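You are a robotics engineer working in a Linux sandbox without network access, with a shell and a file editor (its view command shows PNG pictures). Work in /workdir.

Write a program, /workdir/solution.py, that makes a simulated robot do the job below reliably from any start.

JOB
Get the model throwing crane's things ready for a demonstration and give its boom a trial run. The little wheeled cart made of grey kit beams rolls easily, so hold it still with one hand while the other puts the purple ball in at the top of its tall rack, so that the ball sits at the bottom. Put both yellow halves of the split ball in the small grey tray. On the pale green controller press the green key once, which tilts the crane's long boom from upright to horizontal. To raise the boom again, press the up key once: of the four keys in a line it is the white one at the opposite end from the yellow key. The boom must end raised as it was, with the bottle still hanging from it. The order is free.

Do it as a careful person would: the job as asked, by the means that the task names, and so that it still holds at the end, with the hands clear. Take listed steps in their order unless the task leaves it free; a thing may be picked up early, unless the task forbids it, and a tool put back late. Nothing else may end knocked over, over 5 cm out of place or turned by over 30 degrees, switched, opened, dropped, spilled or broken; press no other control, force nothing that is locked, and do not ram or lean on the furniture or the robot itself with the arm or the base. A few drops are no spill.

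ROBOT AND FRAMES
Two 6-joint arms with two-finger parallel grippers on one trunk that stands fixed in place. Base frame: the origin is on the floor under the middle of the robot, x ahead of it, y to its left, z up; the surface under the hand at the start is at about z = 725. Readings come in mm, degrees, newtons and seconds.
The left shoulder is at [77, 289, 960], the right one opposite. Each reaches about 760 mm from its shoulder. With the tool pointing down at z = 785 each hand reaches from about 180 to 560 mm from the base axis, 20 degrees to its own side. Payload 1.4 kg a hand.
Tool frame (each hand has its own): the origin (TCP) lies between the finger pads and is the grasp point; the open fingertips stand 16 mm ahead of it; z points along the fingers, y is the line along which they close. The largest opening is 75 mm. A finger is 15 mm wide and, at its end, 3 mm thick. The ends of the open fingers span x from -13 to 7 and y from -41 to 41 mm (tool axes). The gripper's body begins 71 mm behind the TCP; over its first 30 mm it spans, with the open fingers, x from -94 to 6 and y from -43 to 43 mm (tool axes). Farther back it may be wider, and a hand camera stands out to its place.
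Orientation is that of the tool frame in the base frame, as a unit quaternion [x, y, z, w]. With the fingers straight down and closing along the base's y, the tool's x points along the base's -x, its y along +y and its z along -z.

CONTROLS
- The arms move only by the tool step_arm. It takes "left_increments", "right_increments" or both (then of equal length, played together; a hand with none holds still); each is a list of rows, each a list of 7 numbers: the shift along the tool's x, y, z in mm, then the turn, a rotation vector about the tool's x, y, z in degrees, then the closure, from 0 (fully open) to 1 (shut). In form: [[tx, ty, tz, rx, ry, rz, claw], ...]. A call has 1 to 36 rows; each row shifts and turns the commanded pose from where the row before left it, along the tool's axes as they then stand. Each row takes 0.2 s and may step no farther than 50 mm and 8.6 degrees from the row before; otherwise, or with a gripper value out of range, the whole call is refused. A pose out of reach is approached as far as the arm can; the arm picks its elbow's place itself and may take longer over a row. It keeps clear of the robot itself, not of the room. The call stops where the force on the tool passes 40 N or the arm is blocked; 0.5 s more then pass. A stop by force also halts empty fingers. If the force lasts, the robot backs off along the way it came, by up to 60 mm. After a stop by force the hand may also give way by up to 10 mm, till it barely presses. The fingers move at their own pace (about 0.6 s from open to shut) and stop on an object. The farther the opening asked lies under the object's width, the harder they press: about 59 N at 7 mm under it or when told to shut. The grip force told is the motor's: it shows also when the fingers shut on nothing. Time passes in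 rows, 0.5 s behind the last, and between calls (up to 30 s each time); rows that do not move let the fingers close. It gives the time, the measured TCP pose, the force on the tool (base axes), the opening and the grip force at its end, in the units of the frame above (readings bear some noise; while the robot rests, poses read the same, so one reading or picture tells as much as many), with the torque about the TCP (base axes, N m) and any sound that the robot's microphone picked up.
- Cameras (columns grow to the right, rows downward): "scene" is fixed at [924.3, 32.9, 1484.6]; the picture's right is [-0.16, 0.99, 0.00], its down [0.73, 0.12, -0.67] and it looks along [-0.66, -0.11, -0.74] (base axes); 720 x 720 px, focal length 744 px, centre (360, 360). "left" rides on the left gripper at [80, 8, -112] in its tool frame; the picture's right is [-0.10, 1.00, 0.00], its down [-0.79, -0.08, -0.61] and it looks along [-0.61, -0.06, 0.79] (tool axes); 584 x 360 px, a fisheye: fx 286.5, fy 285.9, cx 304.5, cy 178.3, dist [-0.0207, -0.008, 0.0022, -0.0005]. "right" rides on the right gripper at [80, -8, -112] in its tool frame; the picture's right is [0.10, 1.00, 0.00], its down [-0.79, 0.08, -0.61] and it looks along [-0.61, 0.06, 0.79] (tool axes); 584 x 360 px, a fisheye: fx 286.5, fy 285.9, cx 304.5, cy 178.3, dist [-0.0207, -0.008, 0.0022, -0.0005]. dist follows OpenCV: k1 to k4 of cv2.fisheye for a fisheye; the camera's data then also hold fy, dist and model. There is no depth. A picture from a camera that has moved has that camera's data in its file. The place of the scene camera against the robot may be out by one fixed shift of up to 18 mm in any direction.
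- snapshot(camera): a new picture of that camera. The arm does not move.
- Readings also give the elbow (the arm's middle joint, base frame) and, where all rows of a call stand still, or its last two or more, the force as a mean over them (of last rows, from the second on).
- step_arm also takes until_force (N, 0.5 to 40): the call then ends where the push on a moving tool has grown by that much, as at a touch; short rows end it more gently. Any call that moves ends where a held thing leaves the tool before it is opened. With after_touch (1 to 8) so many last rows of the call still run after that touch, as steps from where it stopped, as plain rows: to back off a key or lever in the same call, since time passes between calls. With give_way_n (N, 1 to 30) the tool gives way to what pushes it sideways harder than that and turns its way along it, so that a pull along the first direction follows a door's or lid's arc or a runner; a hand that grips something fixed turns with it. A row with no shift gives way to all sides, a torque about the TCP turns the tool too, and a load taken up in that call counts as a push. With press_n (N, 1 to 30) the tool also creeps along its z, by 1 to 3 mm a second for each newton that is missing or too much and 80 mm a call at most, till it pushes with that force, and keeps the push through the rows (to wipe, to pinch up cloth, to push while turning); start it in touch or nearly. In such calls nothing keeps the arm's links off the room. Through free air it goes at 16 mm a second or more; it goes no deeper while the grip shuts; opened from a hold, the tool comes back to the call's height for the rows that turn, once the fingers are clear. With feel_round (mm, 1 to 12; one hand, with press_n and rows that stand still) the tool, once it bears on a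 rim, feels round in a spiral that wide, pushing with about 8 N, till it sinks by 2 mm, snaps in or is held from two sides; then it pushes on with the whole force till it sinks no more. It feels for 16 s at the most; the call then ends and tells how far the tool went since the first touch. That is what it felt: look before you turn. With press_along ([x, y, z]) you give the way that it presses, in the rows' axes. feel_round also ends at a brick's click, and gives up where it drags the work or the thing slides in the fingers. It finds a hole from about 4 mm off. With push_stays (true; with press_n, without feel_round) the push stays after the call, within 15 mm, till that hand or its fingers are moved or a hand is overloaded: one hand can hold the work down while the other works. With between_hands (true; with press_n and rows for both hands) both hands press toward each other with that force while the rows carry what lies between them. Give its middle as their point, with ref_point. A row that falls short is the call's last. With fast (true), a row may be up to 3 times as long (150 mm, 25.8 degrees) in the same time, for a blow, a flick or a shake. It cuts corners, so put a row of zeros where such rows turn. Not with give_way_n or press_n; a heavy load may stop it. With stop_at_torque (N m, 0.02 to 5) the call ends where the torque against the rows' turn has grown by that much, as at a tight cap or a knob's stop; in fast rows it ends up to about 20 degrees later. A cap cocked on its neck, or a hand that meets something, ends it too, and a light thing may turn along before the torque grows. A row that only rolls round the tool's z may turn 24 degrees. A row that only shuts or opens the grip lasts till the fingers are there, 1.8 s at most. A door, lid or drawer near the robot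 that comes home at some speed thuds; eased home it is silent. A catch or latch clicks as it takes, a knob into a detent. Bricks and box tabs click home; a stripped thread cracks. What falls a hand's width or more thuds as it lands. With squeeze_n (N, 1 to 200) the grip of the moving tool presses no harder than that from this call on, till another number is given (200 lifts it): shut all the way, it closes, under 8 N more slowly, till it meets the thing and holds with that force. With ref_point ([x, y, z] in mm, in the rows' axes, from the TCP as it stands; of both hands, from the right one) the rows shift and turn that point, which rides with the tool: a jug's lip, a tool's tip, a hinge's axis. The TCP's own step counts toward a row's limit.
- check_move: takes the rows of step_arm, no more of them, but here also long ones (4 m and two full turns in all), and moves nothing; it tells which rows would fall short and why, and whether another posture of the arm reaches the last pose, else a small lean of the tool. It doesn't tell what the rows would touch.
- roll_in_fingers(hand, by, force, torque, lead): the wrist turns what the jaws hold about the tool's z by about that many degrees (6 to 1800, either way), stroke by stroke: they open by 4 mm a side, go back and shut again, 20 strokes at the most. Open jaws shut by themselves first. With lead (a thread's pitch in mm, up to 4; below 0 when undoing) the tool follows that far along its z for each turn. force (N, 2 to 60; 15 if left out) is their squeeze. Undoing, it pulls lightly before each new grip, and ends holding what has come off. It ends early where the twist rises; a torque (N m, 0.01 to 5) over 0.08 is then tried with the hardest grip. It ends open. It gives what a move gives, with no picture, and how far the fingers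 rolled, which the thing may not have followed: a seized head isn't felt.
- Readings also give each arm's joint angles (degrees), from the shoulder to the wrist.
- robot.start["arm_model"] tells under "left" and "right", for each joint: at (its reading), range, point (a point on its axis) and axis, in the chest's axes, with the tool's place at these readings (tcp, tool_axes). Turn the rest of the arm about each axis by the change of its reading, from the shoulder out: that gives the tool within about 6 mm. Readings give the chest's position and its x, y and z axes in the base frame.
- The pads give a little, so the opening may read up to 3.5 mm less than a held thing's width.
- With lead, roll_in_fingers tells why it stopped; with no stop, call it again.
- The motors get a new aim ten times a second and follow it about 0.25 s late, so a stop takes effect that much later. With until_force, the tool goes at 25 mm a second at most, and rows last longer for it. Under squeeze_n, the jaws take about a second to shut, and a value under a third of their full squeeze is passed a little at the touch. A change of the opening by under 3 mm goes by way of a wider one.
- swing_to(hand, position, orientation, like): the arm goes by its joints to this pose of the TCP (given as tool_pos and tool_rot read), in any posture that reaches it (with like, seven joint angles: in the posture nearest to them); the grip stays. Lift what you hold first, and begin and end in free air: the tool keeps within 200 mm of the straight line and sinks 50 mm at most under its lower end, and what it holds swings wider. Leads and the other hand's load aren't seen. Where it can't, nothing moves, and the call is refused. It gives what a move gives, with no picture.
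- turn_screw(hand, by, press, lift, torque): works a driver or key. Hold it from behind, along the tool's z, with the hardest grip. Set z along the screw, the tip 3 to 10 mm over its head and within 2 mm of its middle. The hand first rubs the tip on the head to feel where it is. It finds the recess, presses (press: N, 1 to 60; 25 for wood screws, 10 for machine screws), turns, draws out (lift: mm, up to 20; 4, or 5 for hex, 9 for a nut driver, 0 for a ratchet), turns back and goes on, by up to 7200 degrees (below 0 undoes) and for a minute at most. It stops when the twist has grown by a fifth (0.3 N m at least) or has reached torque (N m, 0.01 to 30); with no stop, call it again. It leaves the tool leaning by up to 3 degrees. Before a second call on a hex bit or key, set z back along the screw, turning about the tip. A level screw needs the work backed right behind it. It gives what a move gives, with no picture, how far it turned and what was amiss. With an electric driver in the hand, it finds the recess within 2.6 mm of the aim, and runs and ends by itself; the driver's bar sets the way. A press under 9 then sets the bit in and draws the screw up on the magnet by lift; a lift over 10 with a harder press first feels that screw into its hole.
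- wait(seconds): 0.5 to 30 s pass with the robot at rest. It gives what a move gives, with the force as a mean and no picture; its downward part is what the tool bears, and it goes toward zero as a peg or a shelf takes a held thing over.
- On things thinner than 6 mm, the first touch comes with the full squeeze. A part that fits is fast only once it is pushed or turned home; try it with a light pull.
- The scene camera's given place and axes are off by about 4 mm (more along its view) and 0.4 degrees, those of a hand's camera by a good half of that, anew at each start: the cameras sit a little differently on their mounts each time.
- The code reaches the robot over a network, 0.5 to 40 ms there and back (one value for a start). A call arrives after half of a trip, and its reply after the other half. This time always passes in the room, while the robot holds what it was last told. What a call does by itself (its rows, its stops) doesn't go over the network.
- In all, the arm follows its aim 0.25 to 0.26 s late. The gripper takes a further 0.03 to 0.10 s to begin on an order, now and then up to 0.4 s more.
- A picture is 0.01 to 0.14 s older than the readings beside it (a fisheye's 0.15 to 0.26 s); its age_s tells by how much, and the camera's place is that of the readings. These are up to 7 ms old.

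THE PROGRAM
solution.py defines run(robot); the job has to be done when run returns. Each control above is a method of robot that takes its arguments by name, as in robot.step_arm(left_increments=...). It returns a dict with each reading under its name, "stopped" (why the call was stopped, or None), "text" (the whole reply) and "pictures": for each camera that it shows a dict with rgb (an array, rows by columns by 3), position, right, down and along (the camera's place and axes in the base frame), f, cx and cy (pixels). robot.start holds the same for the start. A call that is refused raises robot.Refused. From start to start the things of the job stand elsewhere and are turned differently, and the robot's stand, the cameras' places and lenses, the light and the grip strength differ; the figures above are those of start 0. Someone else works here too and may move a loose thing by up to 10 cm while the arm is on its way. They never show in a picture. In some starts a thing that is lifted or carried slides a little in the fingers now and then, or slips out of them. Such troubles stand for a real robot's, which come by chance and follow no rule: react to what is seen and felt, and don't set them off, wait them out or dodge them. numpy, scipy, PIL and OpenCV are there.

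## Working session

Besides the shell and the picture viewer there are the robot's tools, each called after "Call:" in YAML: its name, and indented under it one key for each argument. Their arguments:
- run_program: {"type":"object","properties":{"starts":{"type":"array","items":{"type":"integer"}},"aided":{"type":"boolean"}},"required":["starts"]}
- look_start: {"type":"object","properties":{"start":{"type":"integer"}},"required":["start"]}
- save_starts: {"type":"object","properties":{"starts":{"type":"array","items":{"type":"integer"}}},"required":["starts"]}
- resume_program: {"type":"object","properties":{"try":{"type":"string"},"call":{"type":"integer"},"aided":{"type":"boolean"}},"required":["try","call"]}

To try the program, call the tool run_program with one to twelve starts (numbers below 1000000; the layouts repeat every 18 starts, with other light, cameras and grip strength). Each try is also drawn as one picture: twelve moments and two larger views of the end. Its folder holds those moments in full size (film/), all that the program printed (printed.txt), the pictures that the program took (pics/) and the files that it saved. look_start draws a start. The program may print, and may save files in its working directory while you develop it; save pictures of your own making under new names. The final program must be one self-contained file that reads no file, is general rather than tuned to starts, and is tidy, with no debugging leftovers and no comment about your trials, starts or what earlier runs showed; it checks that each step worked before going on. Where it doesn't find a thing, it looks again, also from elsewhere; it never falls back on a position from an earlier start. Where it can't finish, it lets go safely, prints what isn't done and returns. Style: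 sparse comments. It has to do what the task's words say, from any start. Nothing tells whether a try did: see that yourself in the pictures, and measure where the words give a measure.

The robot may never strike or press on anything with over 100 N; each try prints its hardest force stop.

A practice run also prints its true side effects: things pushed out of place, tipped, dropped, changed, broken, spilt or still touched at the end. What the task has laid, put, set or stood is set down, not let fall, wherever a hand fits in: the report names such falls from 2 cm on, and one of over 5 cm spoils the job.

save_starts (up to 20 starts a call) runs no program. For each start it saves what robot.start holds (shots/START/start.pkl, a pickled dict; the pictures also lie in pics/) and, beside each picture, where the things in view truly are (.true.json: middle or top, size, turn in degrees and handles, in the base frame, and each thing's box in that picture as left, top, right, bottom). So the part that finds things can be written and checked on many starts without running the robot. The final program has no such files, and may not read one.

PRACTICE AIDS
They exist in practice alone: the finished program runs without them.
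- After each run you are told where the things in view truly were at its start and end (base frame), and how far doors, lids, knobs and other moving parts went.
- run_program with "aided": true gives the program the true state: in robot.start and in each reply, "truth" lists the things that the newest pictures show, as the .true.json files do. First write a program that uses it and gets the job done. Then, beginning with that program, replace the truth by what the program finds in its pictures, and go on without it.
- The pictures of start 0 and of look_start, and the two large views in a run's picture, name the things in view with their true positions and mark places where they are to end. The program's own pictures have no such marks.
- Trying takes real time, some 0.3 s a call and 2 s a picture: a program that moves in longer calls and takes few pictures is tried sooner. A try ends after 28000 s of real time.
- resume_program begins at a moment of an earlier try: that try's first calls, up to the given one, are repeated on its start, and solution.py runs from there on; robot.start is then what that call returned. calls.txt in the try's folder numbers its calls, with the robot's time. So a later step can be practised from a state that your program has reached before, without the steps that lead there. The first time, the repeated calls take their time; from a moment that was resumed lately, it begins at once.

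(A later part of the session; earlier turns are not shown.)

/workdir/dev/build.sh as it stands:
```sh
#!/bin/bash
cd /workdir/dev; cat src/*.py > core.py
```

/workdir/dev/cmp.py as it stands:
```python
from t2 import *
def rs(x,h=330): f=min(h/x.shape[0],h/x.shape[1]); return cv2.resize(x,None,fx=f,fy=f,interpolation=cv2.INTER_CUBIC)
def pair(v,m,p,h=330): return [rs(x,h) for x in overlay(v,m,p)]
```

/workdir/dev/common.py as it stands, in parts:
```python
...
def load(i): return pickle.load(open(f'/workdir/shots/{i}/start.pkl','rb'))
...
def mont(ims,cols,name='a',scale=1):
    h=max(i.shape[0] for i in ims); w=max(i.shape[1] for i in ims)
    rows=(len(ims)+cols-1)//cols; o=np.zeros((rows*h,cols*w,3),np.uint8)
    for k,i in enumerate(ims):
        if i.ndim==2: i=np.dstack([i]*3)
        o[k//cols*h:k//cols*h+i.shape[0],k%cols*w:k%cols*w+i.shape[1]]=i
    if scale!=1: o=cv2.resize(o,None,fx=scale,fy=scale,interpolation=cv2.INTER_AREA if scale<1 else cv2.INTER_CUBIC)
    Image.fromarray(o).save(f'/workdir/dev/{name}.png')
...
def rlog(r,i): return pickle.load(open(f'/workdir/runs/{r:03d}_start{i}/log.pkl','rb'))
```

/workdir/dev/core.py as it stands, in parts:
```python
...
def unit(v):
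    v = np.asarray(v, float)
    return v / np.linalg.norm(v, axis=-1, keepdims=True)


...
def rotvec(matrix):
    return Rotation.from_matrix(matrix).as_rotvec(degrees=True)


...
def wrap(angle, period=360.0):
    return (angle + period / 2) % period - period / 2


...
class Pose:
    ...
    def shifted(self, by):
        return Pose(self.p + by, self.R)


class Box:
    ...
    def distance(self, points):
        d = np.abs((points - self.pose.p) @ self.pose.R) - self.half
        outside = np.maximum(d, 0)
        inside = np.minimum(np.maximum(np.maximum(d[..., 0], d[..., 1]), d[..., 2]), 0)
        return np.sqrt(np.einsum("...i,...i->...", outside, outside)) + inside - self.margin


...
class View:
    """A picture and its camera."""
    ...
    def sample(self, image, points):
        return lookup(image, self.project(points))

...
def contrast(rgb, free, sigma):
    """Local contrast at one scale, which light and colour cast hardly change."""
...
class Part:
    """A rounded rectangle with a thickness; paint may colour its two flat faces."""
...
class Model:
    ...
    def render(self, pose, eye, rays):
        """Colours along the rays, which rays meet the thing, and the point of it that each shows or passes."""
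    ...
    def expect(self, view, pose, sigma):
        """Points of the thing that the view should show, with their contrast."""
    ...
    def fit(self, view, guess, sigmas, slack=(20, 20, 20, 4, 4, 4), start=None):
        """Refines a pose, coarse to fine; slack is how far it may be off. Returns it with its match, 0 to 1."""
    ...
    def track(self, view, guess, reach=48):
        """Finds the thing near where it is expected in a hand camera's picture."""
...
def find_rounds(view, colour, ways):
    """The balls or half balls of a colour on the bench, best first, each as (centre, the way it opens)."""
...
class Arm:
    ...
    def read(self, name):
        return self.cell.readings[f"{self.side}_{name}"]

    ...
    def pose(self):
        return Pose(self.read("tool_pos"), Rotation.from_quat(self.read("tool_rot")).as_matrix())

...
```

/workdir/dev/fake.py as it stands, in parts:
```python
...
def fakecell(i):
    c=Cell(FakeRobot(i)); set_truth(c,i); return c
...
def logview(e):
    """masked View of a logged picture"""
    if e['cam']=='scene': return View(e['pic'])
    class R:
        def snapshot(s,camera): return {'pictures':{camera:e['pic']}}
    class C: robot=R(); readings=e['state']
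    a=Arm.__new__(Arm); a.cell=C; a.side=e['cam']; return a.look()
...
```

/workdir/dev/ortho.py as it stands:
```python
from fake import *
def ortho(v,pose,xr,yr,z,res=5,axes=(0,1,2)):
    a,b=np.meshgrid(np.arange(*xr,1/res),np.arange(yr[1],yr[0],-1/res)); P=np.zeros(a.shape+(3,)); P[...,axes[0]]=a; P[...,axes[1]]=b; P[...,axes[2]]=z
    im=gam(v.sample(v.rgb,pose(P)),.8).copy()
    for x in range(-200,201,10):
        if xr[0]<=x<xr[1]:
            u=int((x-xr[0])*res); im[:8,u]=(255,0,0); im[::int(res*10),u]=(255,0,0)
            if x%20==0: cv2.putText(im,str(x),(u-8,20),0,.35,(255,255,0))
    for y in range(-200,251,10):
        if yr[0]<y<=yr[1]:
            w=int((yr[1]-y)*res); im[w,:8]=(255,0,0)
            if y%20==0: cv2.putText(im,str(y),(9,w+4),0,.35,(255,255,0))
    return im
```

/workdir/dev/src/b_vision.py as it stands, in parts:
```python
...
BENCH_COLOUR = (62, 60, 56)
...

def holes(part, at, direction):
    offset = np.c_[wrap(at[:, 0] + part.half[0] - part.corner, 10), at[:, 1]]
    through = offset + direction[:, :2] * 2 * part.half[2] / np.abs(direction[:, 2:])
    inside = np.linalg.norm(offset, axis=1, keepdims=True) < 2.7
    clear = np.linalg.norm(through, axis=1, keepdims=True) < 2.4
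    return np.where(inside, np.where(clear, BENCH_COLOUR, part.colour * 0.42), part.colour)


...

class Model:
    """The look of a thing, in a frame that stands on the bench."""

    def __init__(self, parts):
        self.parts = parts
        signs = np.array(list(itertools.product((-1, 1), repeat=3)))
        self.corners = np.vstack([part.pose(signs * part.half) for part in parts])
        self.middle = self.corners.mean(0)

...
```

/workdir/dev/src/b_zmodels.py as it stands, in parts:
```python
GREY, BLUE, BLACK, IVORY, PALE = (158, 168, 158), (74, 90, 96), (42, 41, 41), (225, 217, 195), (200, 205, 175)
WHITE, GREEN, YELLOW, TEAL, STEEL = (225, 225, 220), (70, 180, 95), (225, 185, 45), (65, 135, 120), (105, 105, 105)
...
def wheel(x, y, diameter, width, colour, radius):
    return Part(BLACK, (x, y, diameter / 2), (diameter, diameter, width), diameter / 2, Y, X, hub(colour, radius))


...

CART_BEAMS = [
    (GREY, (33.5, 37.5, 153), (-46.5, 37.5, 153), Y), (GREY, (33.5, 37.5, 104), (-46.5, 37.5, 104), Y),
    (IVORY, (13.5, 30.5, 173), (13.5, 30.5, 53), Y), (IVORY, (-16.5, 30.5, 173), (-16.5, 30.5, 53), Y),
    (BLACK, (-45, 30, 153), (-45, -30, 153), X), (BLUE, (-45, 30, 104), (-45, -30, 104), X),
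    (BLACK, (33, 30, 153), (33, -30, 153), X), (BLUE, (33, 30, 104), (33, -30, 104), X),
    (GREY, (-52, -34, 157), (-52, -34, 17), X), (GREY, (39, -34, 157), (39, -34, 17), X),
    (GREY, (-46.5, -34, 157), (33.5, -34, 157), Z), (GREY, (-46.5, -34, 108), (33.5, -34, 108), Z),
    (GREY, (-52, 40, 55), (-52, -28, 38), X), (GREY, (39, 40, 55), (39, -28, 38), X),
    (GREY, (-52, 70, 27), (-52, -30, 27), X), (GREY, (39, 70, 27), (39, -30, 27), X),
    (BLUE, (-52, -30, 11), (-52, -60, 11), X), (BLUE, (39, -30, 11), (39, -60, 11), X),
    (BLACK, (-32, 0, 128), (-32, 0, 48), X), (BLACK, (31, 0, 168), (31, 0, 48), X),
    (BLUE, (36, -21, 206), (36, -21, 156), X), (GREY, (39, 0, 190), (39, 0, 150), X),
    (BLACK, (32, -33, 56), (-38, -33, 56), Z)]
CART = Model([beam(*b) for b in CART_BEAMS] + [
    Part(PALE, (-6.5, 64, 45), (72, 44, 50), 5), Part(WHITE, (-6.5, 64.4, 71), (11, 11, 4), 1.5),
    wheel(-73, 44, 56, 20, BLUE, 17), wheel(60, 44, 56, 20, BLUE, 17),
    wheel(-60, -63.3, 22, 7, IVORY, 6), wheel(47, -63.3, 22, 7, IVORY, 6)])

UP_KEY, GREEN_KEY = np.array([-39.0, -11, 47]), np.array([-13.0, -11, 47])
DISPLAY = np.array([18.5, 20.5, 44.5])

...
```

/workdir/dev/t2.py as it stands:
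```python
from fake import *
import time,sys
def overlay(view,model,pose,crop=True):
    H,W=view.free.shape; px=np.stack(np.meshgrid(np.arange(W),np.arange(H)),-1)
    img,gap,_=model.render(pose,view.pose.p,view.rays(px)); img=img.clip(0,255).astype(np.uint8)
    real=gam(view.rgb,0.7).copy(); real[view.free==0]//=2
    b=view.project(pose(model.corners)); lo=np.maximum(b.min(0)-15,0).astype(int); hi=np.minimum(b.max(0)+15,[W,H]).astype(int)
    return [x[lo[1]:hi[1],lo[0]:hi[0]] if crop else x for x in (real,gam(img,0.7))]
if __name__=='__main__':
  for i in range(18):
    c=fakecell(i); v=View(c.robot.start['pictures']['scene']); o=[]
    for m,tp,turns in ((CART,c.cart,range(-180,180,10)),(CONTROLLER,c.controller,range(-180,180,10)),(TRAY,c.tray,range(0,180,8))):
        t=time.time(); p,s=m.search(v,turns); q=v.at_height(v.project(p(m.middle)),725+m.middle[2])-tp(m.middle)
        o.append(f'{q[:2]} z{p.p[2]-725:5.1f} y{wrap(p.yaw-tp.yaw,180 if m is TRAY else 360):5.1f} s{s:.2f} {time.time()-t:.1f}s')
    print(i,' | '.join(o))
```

View /workdir/dev/a.png

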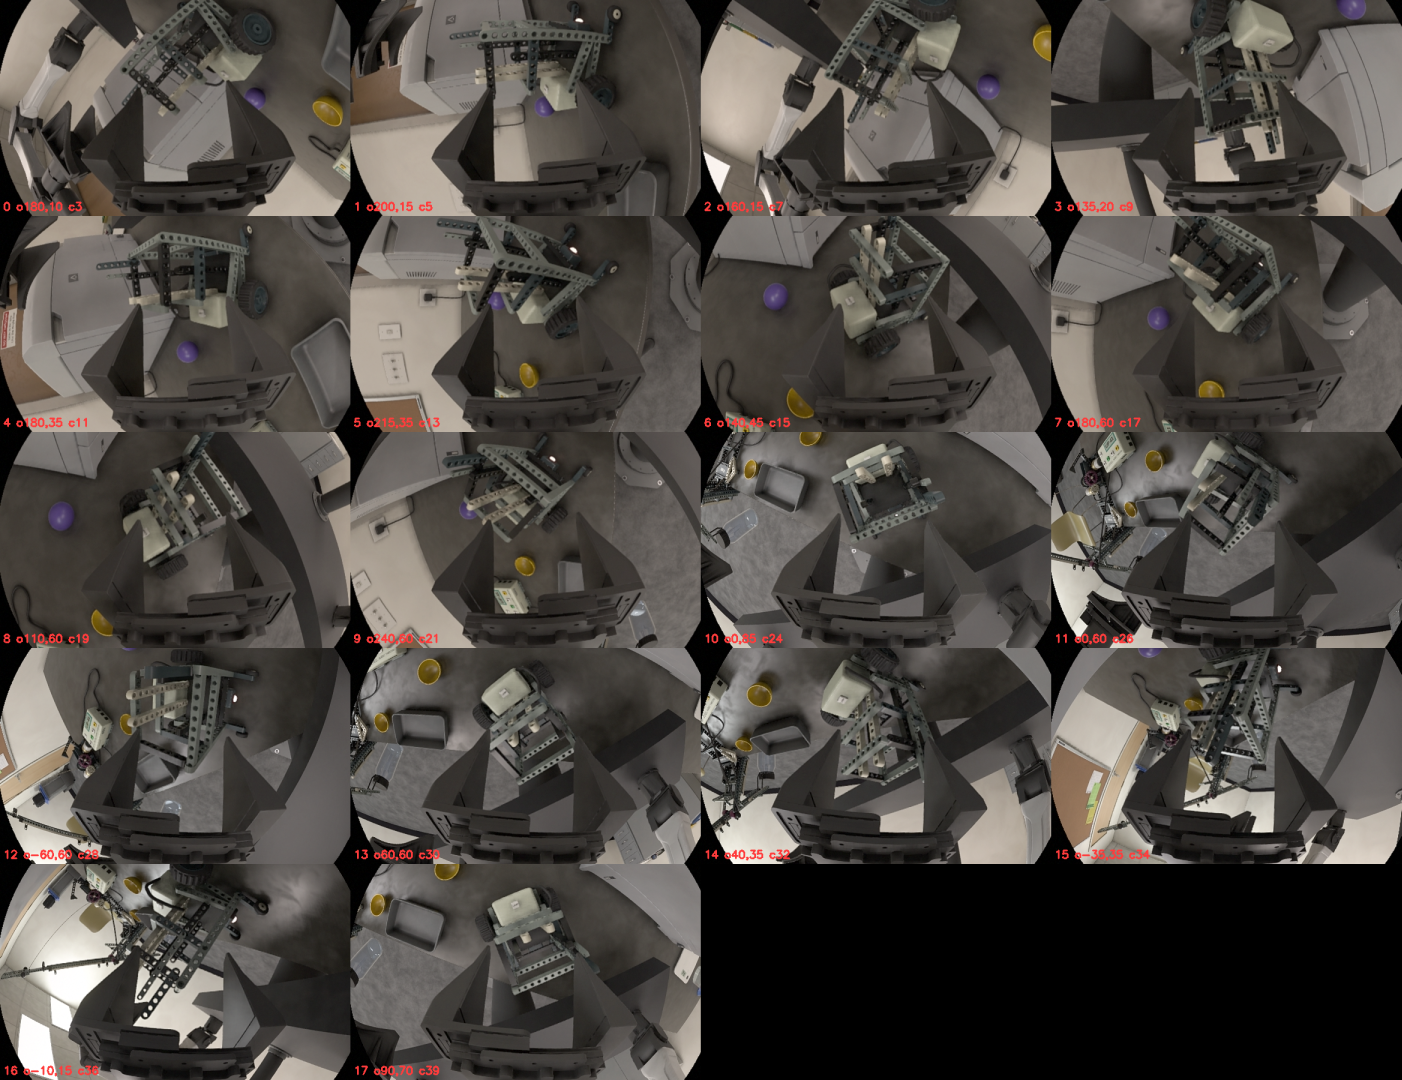

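```bash
cd /workdir/dev
cat > refine.py <<'E'
from cmp import *
import copy
def upright(v,pose,size=420,span=270,centre=(0,0,105)):
    """rays of an upright virtual camera at the same eye"""
    eye=v.pose.p; t=pose(centre); f=unit(t-eye); up=pose.R[:,2] if abs(f@pose.R[:,2])<.93 else -pose.R[:,1]
    r=unit(np.cross(f,up)); d=np.cross(f,r); g=(np.arange(size)-size/2)/size*span
    P=t+g[None,:,None]*r+g[:,None,None]*d
    return P,unit(P-eye)
def upair(v,m,pose,size=420,span=270,centre=(0,0,105),g=.6):
    P,rays=upright(v,pose,size,span,centre); real=gam(v.sample(v.rgb,P),g); img,_,_=m.render(pose,v.pose.p,rays)
    return [real,gam(img.clip(0,255).astype(np.uint8),.8)]
def views():
    V=[]; c=fakecell(0)
    for e in rlog(10,0): V.append(('o'+e['tag'],logview(e),c.cart))
    for i in (0,3,16):
        c=fakecell(i)
        for e in rlog(5,i):
            if e['tag'][:4] in('hold','drop') and e['cam']!='scene': V.append((f"{i}{e['tag']}",logview(e),c.cart))
    for i in (0,1,2,4,5,6,7,8,9,11,14,17):
        c=fakecell(i); v=View(c.robot.start['pictures']['scene']); b=find_rounds(v,PURPLE,(0,))[0][0]
        V.append((f's{i}',v,c.cart.shifted((b-c.ball)*[1,1,0])))
    return V
def label(m,pts):
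    d=np.stack([Box(p.pose,-p.half,p.half).distance(pts) for p in m.parts],1); return d.argmin(1)
def shifts(m,V,P,sigma,reach,step):
    g=np.arange(-reach,reach+.01,step); G=np.array(list(itertools.product(g,g,g))); S=np.zeros((len(m.parts),len(G))); N=np.zeros(len(m.parts))
    for (n,v,_),p in zip(V,P):
        if p is None: continue
        pts,w=m.expect(v,p,sigma); seen=contrast(v.rgb,v.free,sigma); lab=label(m,pts)
        for k in range(len(m.parts)):
            q=pts[lab==k]; ww=w[lab==k]
            if len(q)<10: continue
            th=max(1,len(q)//150); q,ww=q[::th],ww[::th]
            f=v.sample(seen,p(q[None]+G[:,None])); S[k]+=(f*ww).sum((1,2))*th; N[k]+=(ww**2).sum()*th
    S/=N[:,None]+1e-9; S2=S-0.0006*(G**2).sum(1)
    return G[S2.argmax(1)],S.max(1),S[:,len(G)//2]
if __name__=='__main__':
    V=views(); P=[]
    for n,v,g in V:
        p,s=CART.track(v,g) if v.dist is not None else CART.fit(v,g,(2,1.3,1),(5,5,3,.4,.4,1.5)); P.append(p)
        print(n,round(s,2),p(CART.middle)-g(CART.middle),rotvec(p.R@g.R.T))
    pickle.dump(P,open('cartP.pkl','wb'))
    ims=sum([upair(V[k][1],CART,P[k],380) for k in (0,1,3,4,5,6,10,12)],[]); mont(ims,4)
E
time python3 refine.py
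```

```text
oo180,10 0.22 [-3.7 -4.8 14.5] [-4.6 -0.9  0.6]
oo200,15 0.34 [-10.   -9.2  17.4] [-1.1 -1.2 -1.9]
oo160,15 0.34 [ -3.  -10.9   7. ] [-1.7 -0.7 -0.8]
oo135,20 0.28 [ -0.5 -16.6   9.3] [-2.  -0.9  0.6]
oo180,35 0.25 [-1.7 -8.   9.2] [-2.8 -1.1  0.2]
oo215,35 0.33 [ -3.6 -15.3  21.1] [-2.9 -1.6 -0.6]
oo140,45 0.34 [-7.8 -7.3  4. ] [-1.7 -1.  -1.7]
oo180,60 0.29 [ -2.5 -12.5   9.8] [-3.8 -2.6 -0.8]
oo110,60 0.4 [ -3.8 -12.6   3.9] [-1.2 -1.4 -0.1]
oo240,60 0.37 [ -1.5 -19.7  27.5] [-5.7 -4.7 -1.2]
oo0,85 0.31 [-3.9 -6.1 -0.6] [ 3.2  3.  -1.3]
oo0,60 0.07 [-7.3 -5.4 11.1] [ 2.3  3.9 -1.8]
oo-60,60 0.32 [-5.4 -4.3  3.4] [-0.5  1.2 -3. ]
oo60,60 0.48 [-6.9 -3.3 -1.1] [ 1.3  4.1 -0.2]
oo40,35 0.29 [-7.4  2.6  2. ] [ 1.6  3.3 -1.1]
oo-35,35 0.14 [-5.   4.   0.9] [0.4 1.  1.9]
oo-10,15 0.19 [-2.9 -0.7  3.9] [ 2.9 -1.  -5. ]
oo90,70 0.38 [-7.5  0.2 -1.5] [-0.3  4.  -2.4]
0hold 0.24 [-8.9 -6.3 29.4] [-9.8 -1.4 -0.4]
0hold2 0.22 [-9.5 -4.1 27.7] [-8.6 -1.7  0. ]
0drop 0.35 [-8.4 -0.4  7.5] [ 0.1  3.9 -2.3]
0drop2 0.3 [-7.5 -1.1  8.2] [ 0.9  4.3 -2.7]
3hold 0.23 [0.5 2.  1.9] [-0.5  1.4  1.7]
3hold2 0.21 [0.9 2.5 2.2] [-0.   2.3  1.2]
3drop 0.25 [-8.2  1.6 10.7] [ 2.4  2.9 -2.7]
3drop2 0.24 [-9.2  1.1 11.4] [ 3.6  2.3 -3. ]
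16hold 0.19 [-1.1 -2.1  6.6] [-2.7  2.5 -0.5]
16hold2 0.29 [-5.9 -8.3  3.9] [-1.3 -0.7  0.6]
16drop 0.33 [ 0.1 -2.8  5. ] [-1.5  2.6  0. ]
16drop2 0.3 [-0.3 -2.   7. ] [-0.2  2.8 -0.3]
s0 0.38 [-1.3  0.4  2.9] [-0.1  0.1  1. ]
s1 0.36 [0.9 0.8 2.7] [-0.3 -0.1  1.1]
s2 0.29 [-0.4  0.   0.7] [-0.2  0.1  0.8]
s4 0.37 [-1.  -1.  -0.1] [ 0.1 -0.   0.8]
s5 0.22 [-0.2 -1.4 -3.7] [-0.2  0.1 -0.2]
s6 0.35 [-2.3 -0.3 -1.5] [-0.4  0.3  0.8]
s7 0.19 [-1.2  1.8  3.2] [ 0.4  0.1 -0.6]
s8 0.19 [0.4 3.5 3. ] [ 0.2  0.2 -0.7]
s9 0.33 [2.3 0.7 2.7] [ 0.2 -0.1  0.4]
s11 0.3 [-0.6  0.3  2.5] [0.1 0.1 0.4]
s14 0.33 [0.4 0.5 1.9] [-0.3 -0.1  1. ]
s17 0.28 [-1.5 -0.3 -2. ] [ 0.1  0.6 -0.4]
real	1m23.751s
user	1m22.706s
sys	0m2.194s
```

View /workdir/dev/a.png

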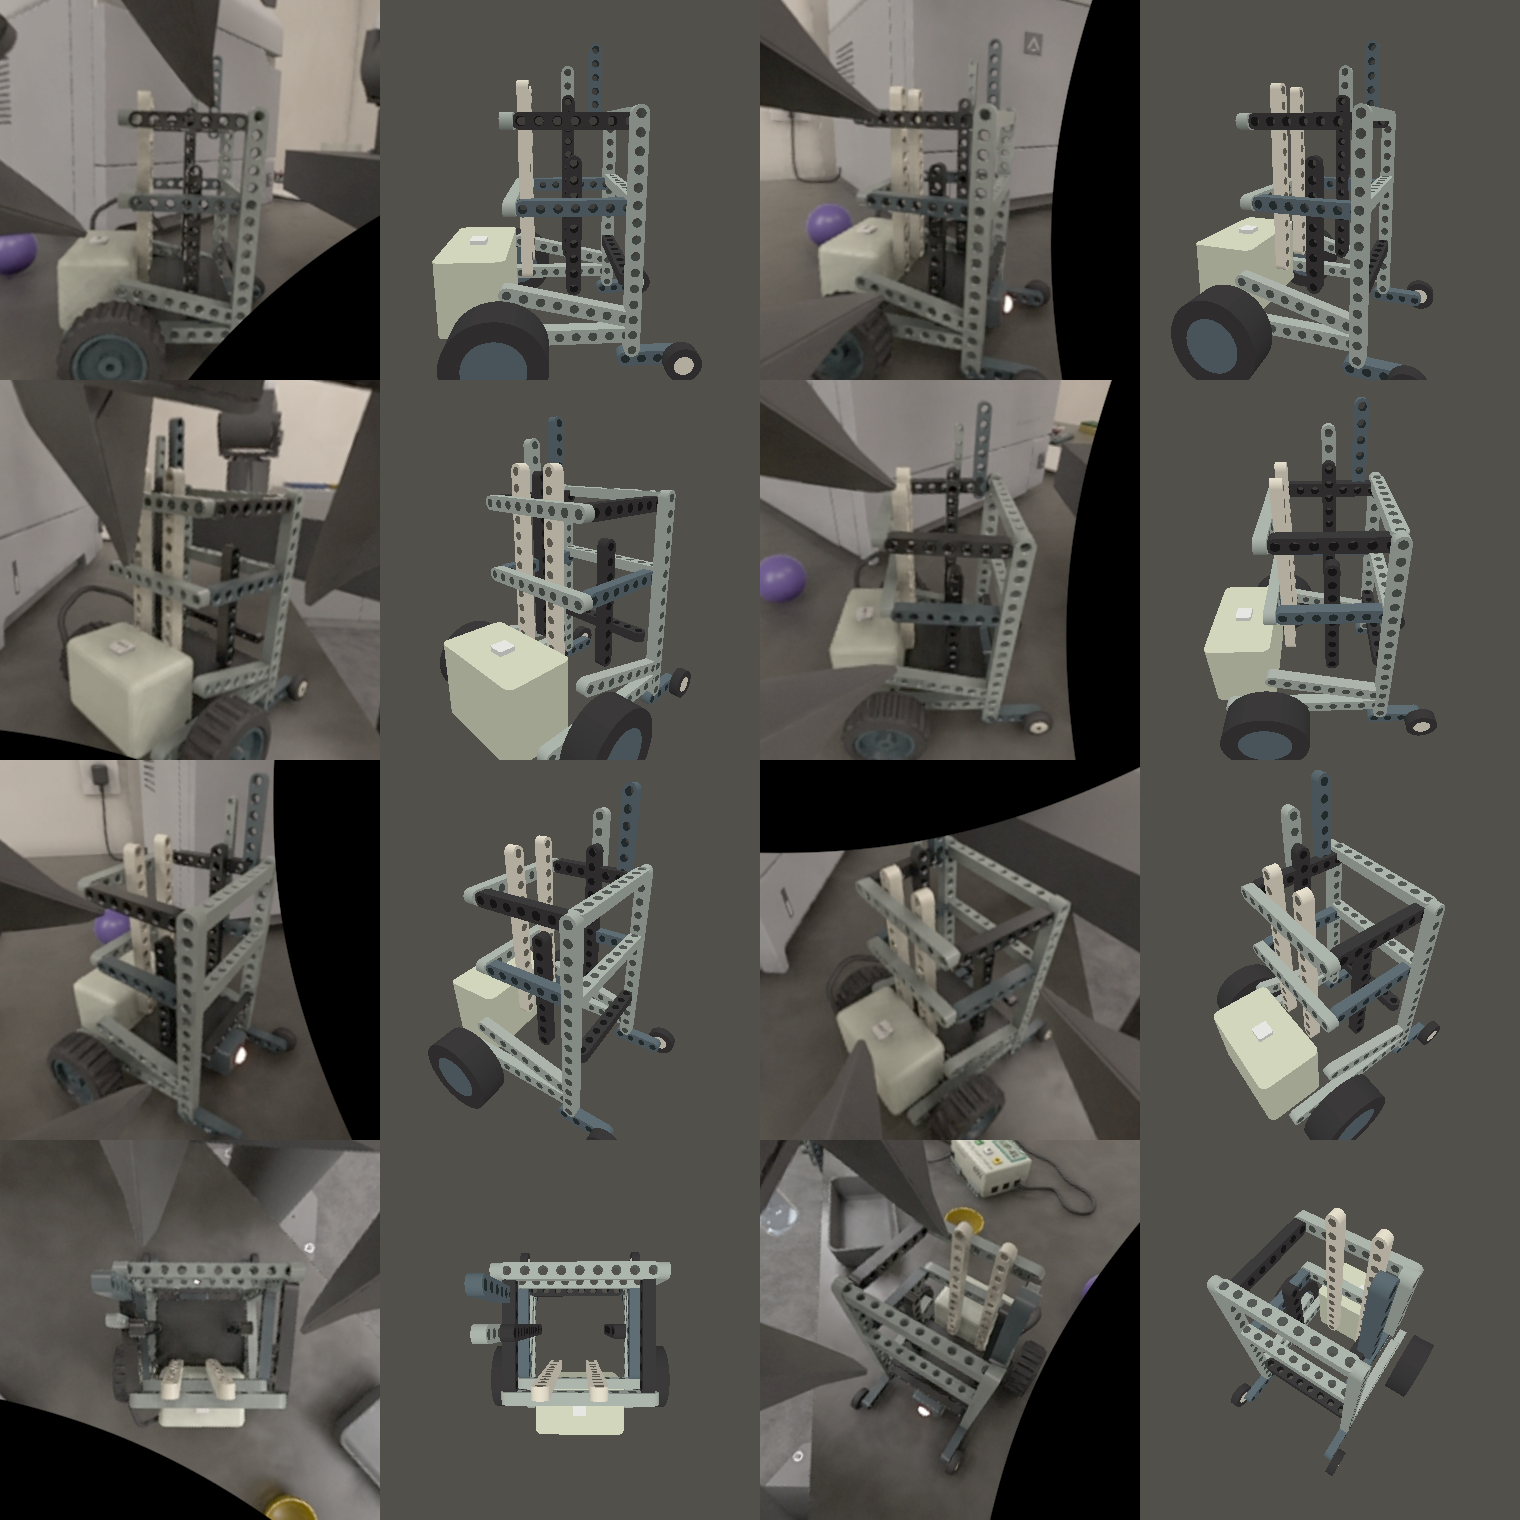

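```bash
cd /workdir/dev; python3 - <<'E'
p='src/b_zmodels.py'; s=open(p).read()
s=s.replace("wheel(-73, 44, 56, 20, BLUE, 17), wheel(60, 44, 56, 20, BLUE, 17),","Part(BLACK, (-6.5, 0, 43), (84, 60, 4), 1), Part((255, 255, 255), (-6.5, -47, 34), (9, 9, 4), 4.5, X, Y),\n    wheel(-73, 44, 56, 20, BLUE, 19), wheel(60, 44, 56, 20, BLUE, 19),")
open(p,'w').write(s)
E
./build.sh; cat > refine2.py <<'E'
from refine import *
import sys
V=views(); P=pickle.load(open('cartP.pkl','rb')); m=CART; nb=len(CART_BEAMS); tot=np.zeros((len(m.parts),3))
for it,(sig,reach,step) in enumerate(eval(sys.argv[1])):
    S=[]
    for k,(n,v,g) in enumerate(V):
        P[k],s=m.fit(v,g,(2.5,1.5,1.3) if it<3 else (1.5,1.2),start=P[k],slack=(20,20,20,4,4,4) if v.dist is not None else (5,5,3,.4,.4,1.5)); S.append(s)
    print('mean',np.mean(S).round(3),np.round(np.array(S)*100).astype(int))
    d,best,now=shifts(m,V,[p if s>.6*np.median(S) else None for p,s in zip(P,S)],sig,reach,step)
    for k,p in enumerate(m.parts): p.pose=p.pose.shifted(d[k]); tot[k]+=d[k]
for k,p in enumerate(m.parts): print(k,p.colour.astype(int),p.pose.p,'shift',tot[k],'%.2f'%best[k],'len',p.half[0]*2-9.4)
pickle.dump(P,open('cartP.pkl','wb')); pickle.dump([p.pose.p for p in m.parts],open('cartparts.pkl','wb'))
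E
time python3 refine2.py "[(2.5,6,2),(2,4,1),(1.5,3,1),(1.3,2,.5),(1.3,1.5,.5)]"
```

```text
mean 0.333 [26 36 36 30 28 35 35 33 41 38 33 16 33 48 29 12 20 37 29 32 35 32 22 22 29 25 28 31 35 36 46 44 38 45 36 44 30 29 42 39 42 41]
mean 0.399 [33 38 37 43 37 41 45 38 47 49 39 20 42 42 30 14 20 40 32 36 46 43 27 27 39 40 37 38 43 42 48 53 44 52 46 48 43 43 50 45 49 47]
mean 0.453 [34 41 40 51 41 44 53 40 51 54 40 34 50 51 38 17 21 47 37 40 54 48 32 33 47 47 41 41 49 47 52 58 51 58 52 54 49 50 55 52 55 52]
mean 0.464 [34 41 40 48 39 43 52 39 54 55 37 39 54 56 37 17 21 54 36 39 58 51 36 33 52 52 43 41 54 50 54 59 53 59 51 55 48 49 56 56 56 51]
mean 0.493 [37 44 43 49 42 47 55 46 58 60 47 43 57 61 37 16 19 56 43 42 62 56 39 34 54 55 43 41 58 56 55 60 56 62 54 57 49 51 57 58 57 54]
0 [158 168 158] [ -6.   39.  156.5] shift [0.5 1.5 3.5] 0.71 len 80.0
1 [158 168 158] [ -6.5  40.  108.5] shift [0.  2.5 4.5] 0.67 len 80.0
2 [225 217 195] [ 15.   31.  110.5] shift [ 1.5  0.5 -2.5] 0.53 len 120.0
3 [225 217 195] [-15.5  30.5 111. ] shift [ 1.  0. -2.] 0.56 len 120.0
4 [42 41 41] [-49.   1. 155.] shift [-4.  1.  2.] 0.47 len 60.00000000000001
5 [74 90 96] [-49.5   3.5 107.5] shift [-4.5  3.5  3.5] 0.46 len 60.00000000000001
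6 [42 41 41] [ 38.   0. 156.] shift [5. 0. 3.] 0.47 len 60.00000000000001
7 [74 90 96] [37.  -3.  98.5] shift [ 4.  -3.  -5.5] 0.22 len 60.00000000000001
8 [158 168 158] [-55.  -34.5  88.5] shift [-3.  -0.5  1.5] 0.23 len 140.0
9 [158 168 158] [ 41.  -33.5  90. ] shift [2.  0.5 3. ] 0.24 len 140.0
10 [158 168 158] [ -9.5 -34.5 156.5] shift [-3.  -0.5 -0.5] 0.67 len 80.0
11 [158 168 158] [-10.5 -34.  109. ] shift [-4.  0.  1.] 0.63 len 80.0
12 [158 168 158] [-51.  10.  48.] shift [1.  4.  1.5] 0.68 len 70.09279563550022
13 [158 168 158] [39.   6.  47.5] shift [0. 0. 1.] 0.59 len 70.09279563550022
14 [158 168 158] [-52.  21.  28.] shift [0. 1. 1.] 0.39 len 100.0
15 [158 168 158] [39. 23. 28.] shift [0. 3. 1.] 0.27 len 100.0
16 [74 90 96] [-50.  -42.   10.5] shift [ 2.   3.  -0.5] 0.53 len 30.0
17 [74 90 96] [ 39. -46.  10.] shift [ 0. -1. -1.] 0.65 len 30.0
18 [42 41 41] [-33.   -0.5  87.5] shift [-1.  -0.5 -0.5] 0.63 len 80.0
19 [42 41 41] [ 34.  -1. 107.] shift [ 3. -1. -1.] 0.62 len 120.0
20 [74 90 96] [ 43. -22. 183.] shift [ 7. -1.  2.] 0.46 len 50.0
21 [158 168 158] [ 41.  -3. 176.] shift [ 2. -3.  6.] 0.22 len 40.0
22 [42 41 41] [ -1.  -28.5  54.5] shift [ 2.   4.5 -1.5] 0.41 len 70.0
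23 [200 205 175] [-7.5 61.  45. ] shift [-1. -3.  0.] 0.66 len 62.6
24 [225 225 220] [-7.5 65.4 71. ] shift [-1.  1.  0.] 0.68 len 1.5999999999999996
25 [42 41 41] [-6.5  0.  43. ] shift [0. 0. 0.] 0.68 len 74.6
26 [255 255 255] [  1.5 -43.   24. ] shift [  8.   4. -10.] 0.87 len -0.40000000000000036
27 [42 41 41] [-74.  44.  28.] shift [-1.  0.  0.] 0.44 len 46.6
28 [42 41 41] [61. 44. 27.] shift [ 1.  0. -1.] 0.50 len 46.6
29 [42 41 41] [-58.  -62.3   9. ] shift [ 2.  1. -2.] 0.70 len 12.6
30 [42 41 41] [ 47.  -61.3   9. ] shift [ 0.  2. -2.] 0.65 len 12.6
real	4m47.546s
user	4m42.360s
sys	0m7.021s
```

```bash
cd /workdir/dev; cat > /tmp/v.py <<'E'
import sys; sys.path.insert(0,'/workdir/dev')
from refine import *
V=views(); P=pickle.load(open('cartP.pkl','rb'))
for p,c in zip(CART.parts,pickle.load(open('cartparts.pkl','rb'))): p.pose=Pose(c,p.pose.R)
ims=[ortho for ortho in ()]
from ortho import ortho
ims=[ortho(V[k][1],P[k],(-80,90),(0,215),-56,2.6,(1,2,0)) for k in (1,4,18)]+[ortho(V[k][1],P[k],(-80,90),(0,215),43,2.6,(1,2,0)) for k in (14,15,16)]
mont([gam(i,.7) for i in ims],3)
E
python3 /tmp/v.py
```

```text
(no output)
```

View /workdir/dev/a.png

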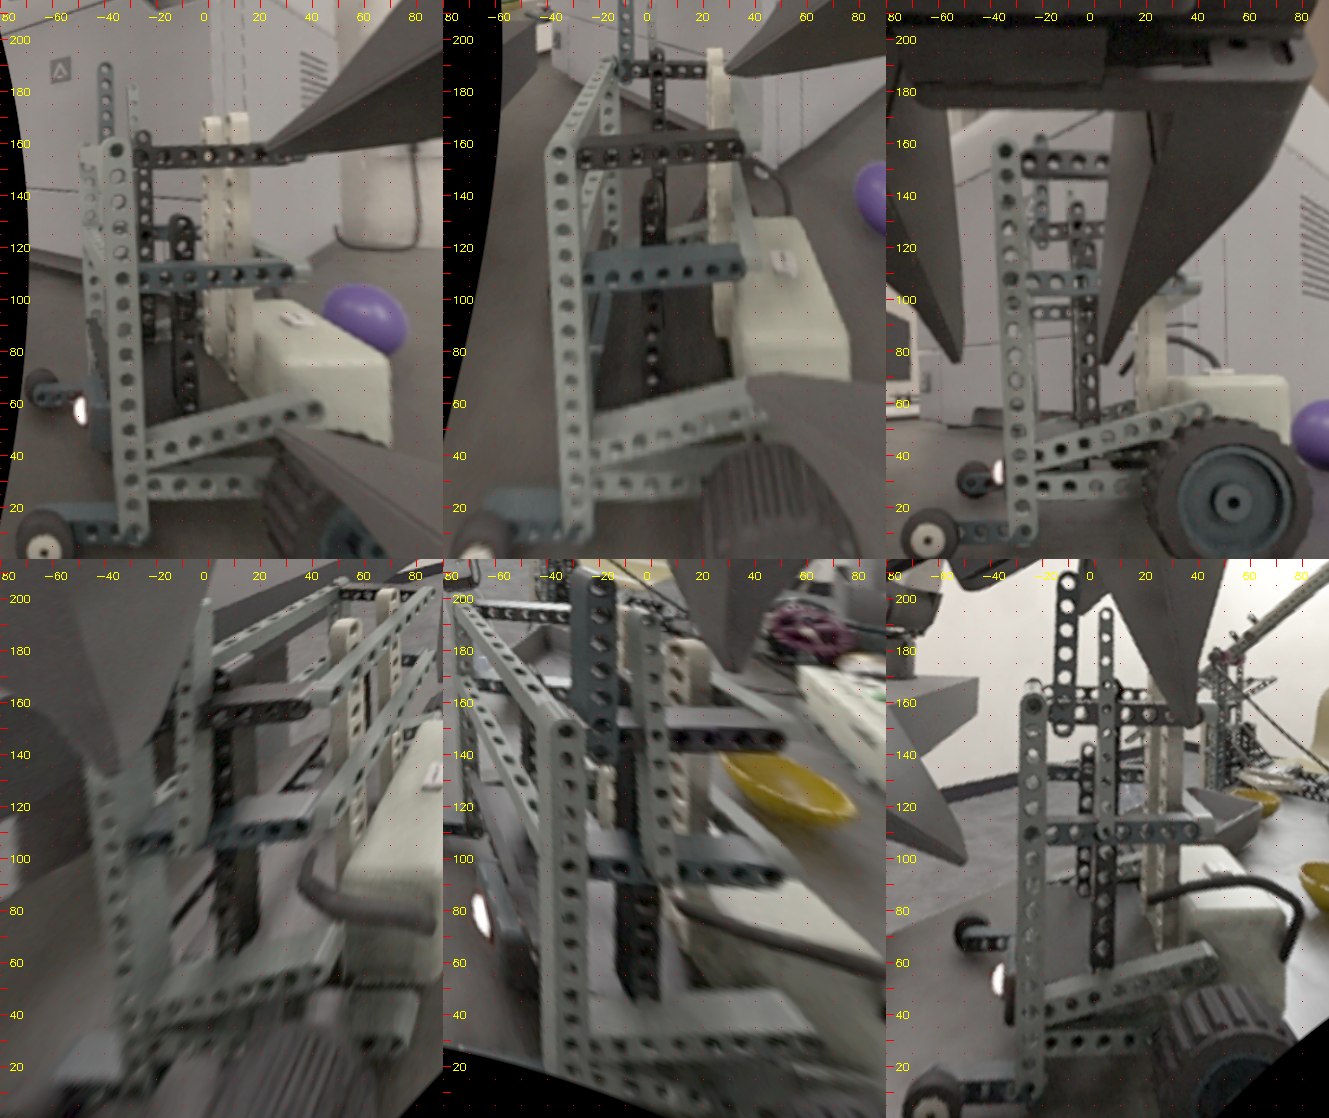

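```bash
cd /workdir/dev; python3 - <<'E'
p='src/b_vision.py'; s=open(p).read()
a=s.index("def holes("); b=s.index("class Model")
s=s[:a]+'''WID, THK, HOLE, DARK = 9.2, 8.0, 2.7, 0.42


def holes(part, at, direction):
    end = part.half[0] - part.corner
    offset = np.c_[wrap(at[:, 0] + end, end / round(end / 4.9) * 2), at[:, 1]]
    through = offset + direction[:, :2] * 2 * part.half[2] / np.abs(direction[:, 2:])
    inside = np.linalg.norm(offset, axis=1, keepdims=True) < HOLE
    clear = np.linalg.norm(through, axis=1, keepdims=True) < HOLE - 0.2
    return np.where(inside, np.where(clear, BENCH_COLOUR, part.colour * DARK), part.colour)


def beam(colour, a, b, face):
    along = np.subtract(b, a)
    face = unit(face - unit(along) * (face @ unit(along)))
    return Part(colour, np.add(a, b) / 2, (np.linalg.norm(along) + WID, WID, THK), WID / 2, unit(along), face, holes)


'''+s[b:]
open(p,'w').write(s)
p='src/b_zmodels.py'; s=open(p).read()
a=s.index("CART_BEAMS = ["); b=s.index("UP_KEY, GREEN_KEY =")
s=s[:a]+'''CART_BEAMS = [
    (GREY, (33, 39, 156.5), (-45, 39, 156.5), Y), (GREY, (33, 40, 109), (-45.5, 40, 109), Y),
    (IVORY, (15, 31, 170), (15, 31, 52), Y), (IVORY, (-15.5, 30.5, 170), (-15.5, 30.5, 52), Y),
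    (BLACK, (-49, 32, 157), (-49, -26, 154), X), (BLUE, (-49, 33, 110), (-49, -25, 107), X),
    (BLACK, (37, 32, 157), (37, -26, 154), X), (BLUE, (37, 33, 110), (37, -25, 107), X),
    (GREY, (-52, -35, 158), (-52, -27, 11), X), (GREY, (39, -35, 158), (39, -27, 11), X),
    (GREY, (-47.5, -34.5, 156.5), (31.5, -34.5, 156.5), Z), (GREY, (-48, -33.5, 109), (31, -33.5, 109), Z),
    (GREY, (-51, 43, 57), (-51, -23, 39), X), (GREY, (39, 43, 57), (39, -23, 39), X),
    (GREY, (-52, 68, 28), (-52, -20, 28), X), (GREY, (39, 68, 28), (39, -20, 28), X),
    (BLUE, (-51, -31, 11), (-51, -61, 11), X), (BLUE, (39, -31, 11), (39, -61, 11), X),
    (BLACK, (-33, -0.5, 127), (-33, -0.5, 48), X), (BLACK, (34, -1, 166), (34, -1, 48), X),
    (BLUE, (43, -22, 208), (43, -21, 149), X), (GREY, (43, -2, 195), (43, -1, 107), X),
    (BLACK, (33, -29, 55), (-35, -29, 55), Z)]
CART = Model([beam(*b) for b in CART_BEAMS] + [
    Part(PALE, (-7, 62, 45), (72, 44, 50), 5), Part(WHITE, (-6.5, 64.4, 71), (11, 11, 4), 1.5),
    Part(BLACK, (-6.5, 0, 43), (84, 60, 4), 1), Part((255, 255, 255), (0, -42, 25), (9, 9, 4), 4.5, X, Y),
    wheel(-73, 44, 56, 20, BLUE, 19), wheel(60, 44, 56, 20, BLUE, 19),
    wheel(-59, -62.5, 22, 7, IVORY, 6), wheel(47, -62.5, 22, 7, IVORY, 6)])

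'''+s[b:]
open(p,'w').write(s)
E
./build.sh; cat > refine3.py <<'E'
from refine import *
import sys, core
V=views(); P=pickle.load(open('cartP.pkl','rb')); B=[[c,np.array(a,float),np.array(b,float),f] for c,a,b,f in CART_BEAMS]; nb=len(B); rest=CART.parts[nb:]
def model(): return Model([beam(*b) for b in B]+rest)
def gather(m,sigma,S):
    D=[[] for _ in m.parts]
    for (n,v,_),p,s in zip(V,P,S):
        if s<.6*np.median(S): continue
        pts,w=m.expect(v,p,sigma); seen=contrast(v.rgb,v.free,sigma); lab=label(m,pts)
        for k in range(len(m.parts)):
            q=pts[lab==k]; th=max(1,len(q)//200)
            if len(q)>=10: D[k].append((v,seen,p,q[::th],w[lab==k][::th]*th))
    return D
def score(D,k,da,db):
    out=0
    for v,seen,p,q,w in D[k]:
        t=np.zeros((len(q),1)) if k>=nb else ((q-B[k][1])@(B[k][2]-B[k][1])/np.sum((B[k][2]-B[k][1])**2))[:,None]
        out=out+(v.sample(seen,p(q[None]+da[:,None]*(1-t)+db[:,None]*t))*w).sum((1,2))
    return out/sum(np.linalg.norm(w,axis=1).sum() for *_,w in D[k])
for it,(sig,st) in enumerate(eval(sys.argv[1])):
    m=model(); S=[]
    for k,(n,v,g) in enumerate(V):
        slack=(20,20,20,4,4,4) if v.dist is not None else (5,5,3,.4,.4,1.5)
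        P[k],s=m.fit(v,g,(2,1.3),start=P[k],slack=slack)
        if s<.3 and v.dist is not None and it<2:
            p2,s2=m.track(v,g)
            if s2>s: P[k],s=p2,s2
        S.append(s)
    print('mean',np.mean(S).round(3),np.round(np.array(S)*100).astype(int),flush=True)
    D=gather(m,sig,S); g=np.array([-2,-1,0,1,2])*st; G=np.array(list(itertools.product(g,g,g))); sc=[]
    for k in range(len(m.parts)):
        r=score(D,k,G,G)-.0008*(G**2).sum(1); d=G[r.argmax()]
        if k<nb:
            r=score(D,k,d+G,d-G)-.002*(G**2).sum(1); e=G[r.argmax()]; B[k][1]+=d+e; B[k][2]+=d-e
        elif k-nb in (0,2,3): rest[k-nb].pose=rest[k-nb].pose.shifted(d)
        sc.append(r.max())
for k,b in enumerate(B): print(k,b[0],b[1],b[2],'%.2f'%sc[k],'len %.1f'%(np.linalg.norm(b[1]-b[2])/9.8))
for k,p in enumerate(rest): print(p.pose.p,'%.2f'%sc[nb+k])
pickle.dump(P,open('cartP.pkl','wb')); pickle.dump((B,[p.pose.p for p in rest]),open('cartB.pkl','wb'))
def total():
    m=model(); o=[]
    for (n,v,g),p in list(zip(V,P))[::2]:
        pts,w=m.expect(v,p,1.3); f=v.sample(contrast(v.rgb,v.free,1.3),p(pts)); o.append((f*w).sum()/np.sqrt((f**2).sum()*(w**2).sum()))
    return np.mean(o)
for name,vals in (('WID',(8.4,9.2,10)),('THK',(7,8,9,10)),('HOLE',(2.3,2.7,3.1)),('DARK',(.3,.42,.6))):
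    r=[]
    for x in vals: setattr(core,name,x); r.append(total())
    setattr(core,name,vals[int(np.argmax(r))]); print(name,vals,np.round(np.array(r)*100,1))
E
time python3 refine3.py "[(2,1.5),(1.5,1),(1.3,.7),(1.3,.5)]"
```

```text
mean 0.51 [49 57 53 50 54 53 53 50 55 58 59 42 57 60 36 32 19 47 49 42 61 57 46 41 53 53 47 44 59 58 50 55 51 58 60 50 48 47 58 53 50 61]
mean 0.548 [51 58 53 53 56 54 60 59 59 64 69 51 61 66 45 37 20 55 51 46 65 60 48 44 57 56 49 45 62 60 54 59 56 62 63 56 53 52 59 58 56 64]
mean 0.557 [52 59 53 54 56 52 60 59 60 63 67 52 60 67 46 39 22 58 50 45 66 62 48 45 59 59 51 47 65 62 54 59 57 62 64 57 55 54 58 59 57 65]
mean 0.564 [53 60 55 55 57 52 61 60 61 64 69 52 60 66 45 39 22 58 52 47 68 64 49 46 60 61 52 48 66 65 54 59 57 60 65 56 55 54 57 59 56 66]
0 (158, 168, 158) [ 33.   39.  156.5] [-45.   39.  156.5] 1.44 len 8.0
1 (158, 168, 158) [ 33.  40. 109.] [-45.5  40.  109. ] 1.31 len 8.0
2 (225, 217, 195) [ 15.  31. 170.] [15. 31. 52.] 1.04 len 12.0
3 (225, 217, 195) [-15.5  30.5 170. ] [-15.5  31.9  52. ] 1.10 len 12.0
4 (42, 41, 41) [-47.5  32.  155.5] [-50.5 -26.  155.5] 1.13 len 5.9
5 (74, 90, 96) [-47.5  33.  108.5] [-50.5 -25.  108.5] 1.04 len 5.9
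6 (42, 41, 41) [ 37.   32.  155.5] [ 40.4 -26.  155.5] 1.16 len 5.9
7 (74, 90, 96) [ 37.   33.  108.5] [ 40.  -25.  108.5] 0.89 len 5.9
8 (158, 168, 158) [-54.5 -35.  158. ] [-54.5 -27.   13. ] 0.86 len 14.8
9 (158, 168, 158) [ 44.2 -35.  158.7] [ 38.2 -28.4  13.3] 0.92 len 14.9
10 (158, 168, 158) [-49.  -34.5 156.5] [ 30.  -34.5 156.5] 1.39 len 8.1
11 (158, 168, 158) [-49.5 -33.5 109. ] [ 29.5 -33.5 109. ] 1.23 len 8.1
12 (158, 168, 158) [-51.   41.5  57. ] [-51.  -21.5  39. ] 1.50 len 6.7
13 (158, 168, 158) [39.  41.5 57. ] [ 39.  -21.5  39. ] 1.28 len 6.7
14 (158, 168, 158) [-51.3  71.4  28. ] [-51.3 -20.   28. ] 0.83 len 9.3
15 (158, 168, 158) [39.  73.5 29. ] [ 39.  -19.5  27. ] 0.49 len 9.5
16 (74, 90, 96) [-52.  -36.   12.5] [-50.  -58.    9.5] 1.12 len 2.3
17 (74, 90, 96) [ 39.  -34.9  11.2] [ 39.  -60.5   9.2] 1.36 len 2.6
18 (42, 41, 41) [-33.   -2.  124.8] [-33.    1.   50.2] 1.28 len 7.6
19 (42, 41, 41) [ 35.5  -2.5 164.5] [32.5  0.5 49.5] 1.38 len 11.7
20 (74, 90, 96) [ 43. -23. 208.] [ 43. -22. 149.] 0.84 len 6.0
21 (158, 168, 158) [ 42.2  -4.3 194.2] [ 47.6  -3.3 107.8] 0.42 len 8.8
22 (42, 41, 41) [ 32. -29.  54.] [-34. -29.  54.] 0.98 len 6.7
[-7. 62. 45.] 1.15
[-6.5 64.4 71. ] 1.33
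[-6.5  0.  43. ] 1.29
[  0.8 -42.7  23.4] 2.57
[-73.  44.  28.] 0.75
[60. 44. 28.] 0.90
[-59.  -62.5  11. ] 1.32
[ 47.  -62.5  11. ] 1.17
WID (8.4, 9.2, 10) [54.8 55.8 55.5]
THK (7, 8, 9, 10) [55.  55.8 54.3 51. ]
HOLE (2.3, 2.7, 3.1) [55.7 55.8 55.4]
DARK (0.3, 0.42, 0.6) [55.1 55.8 55.8]
real	4m12.787s
user	4m7.098s
sys	0m5.786s
```

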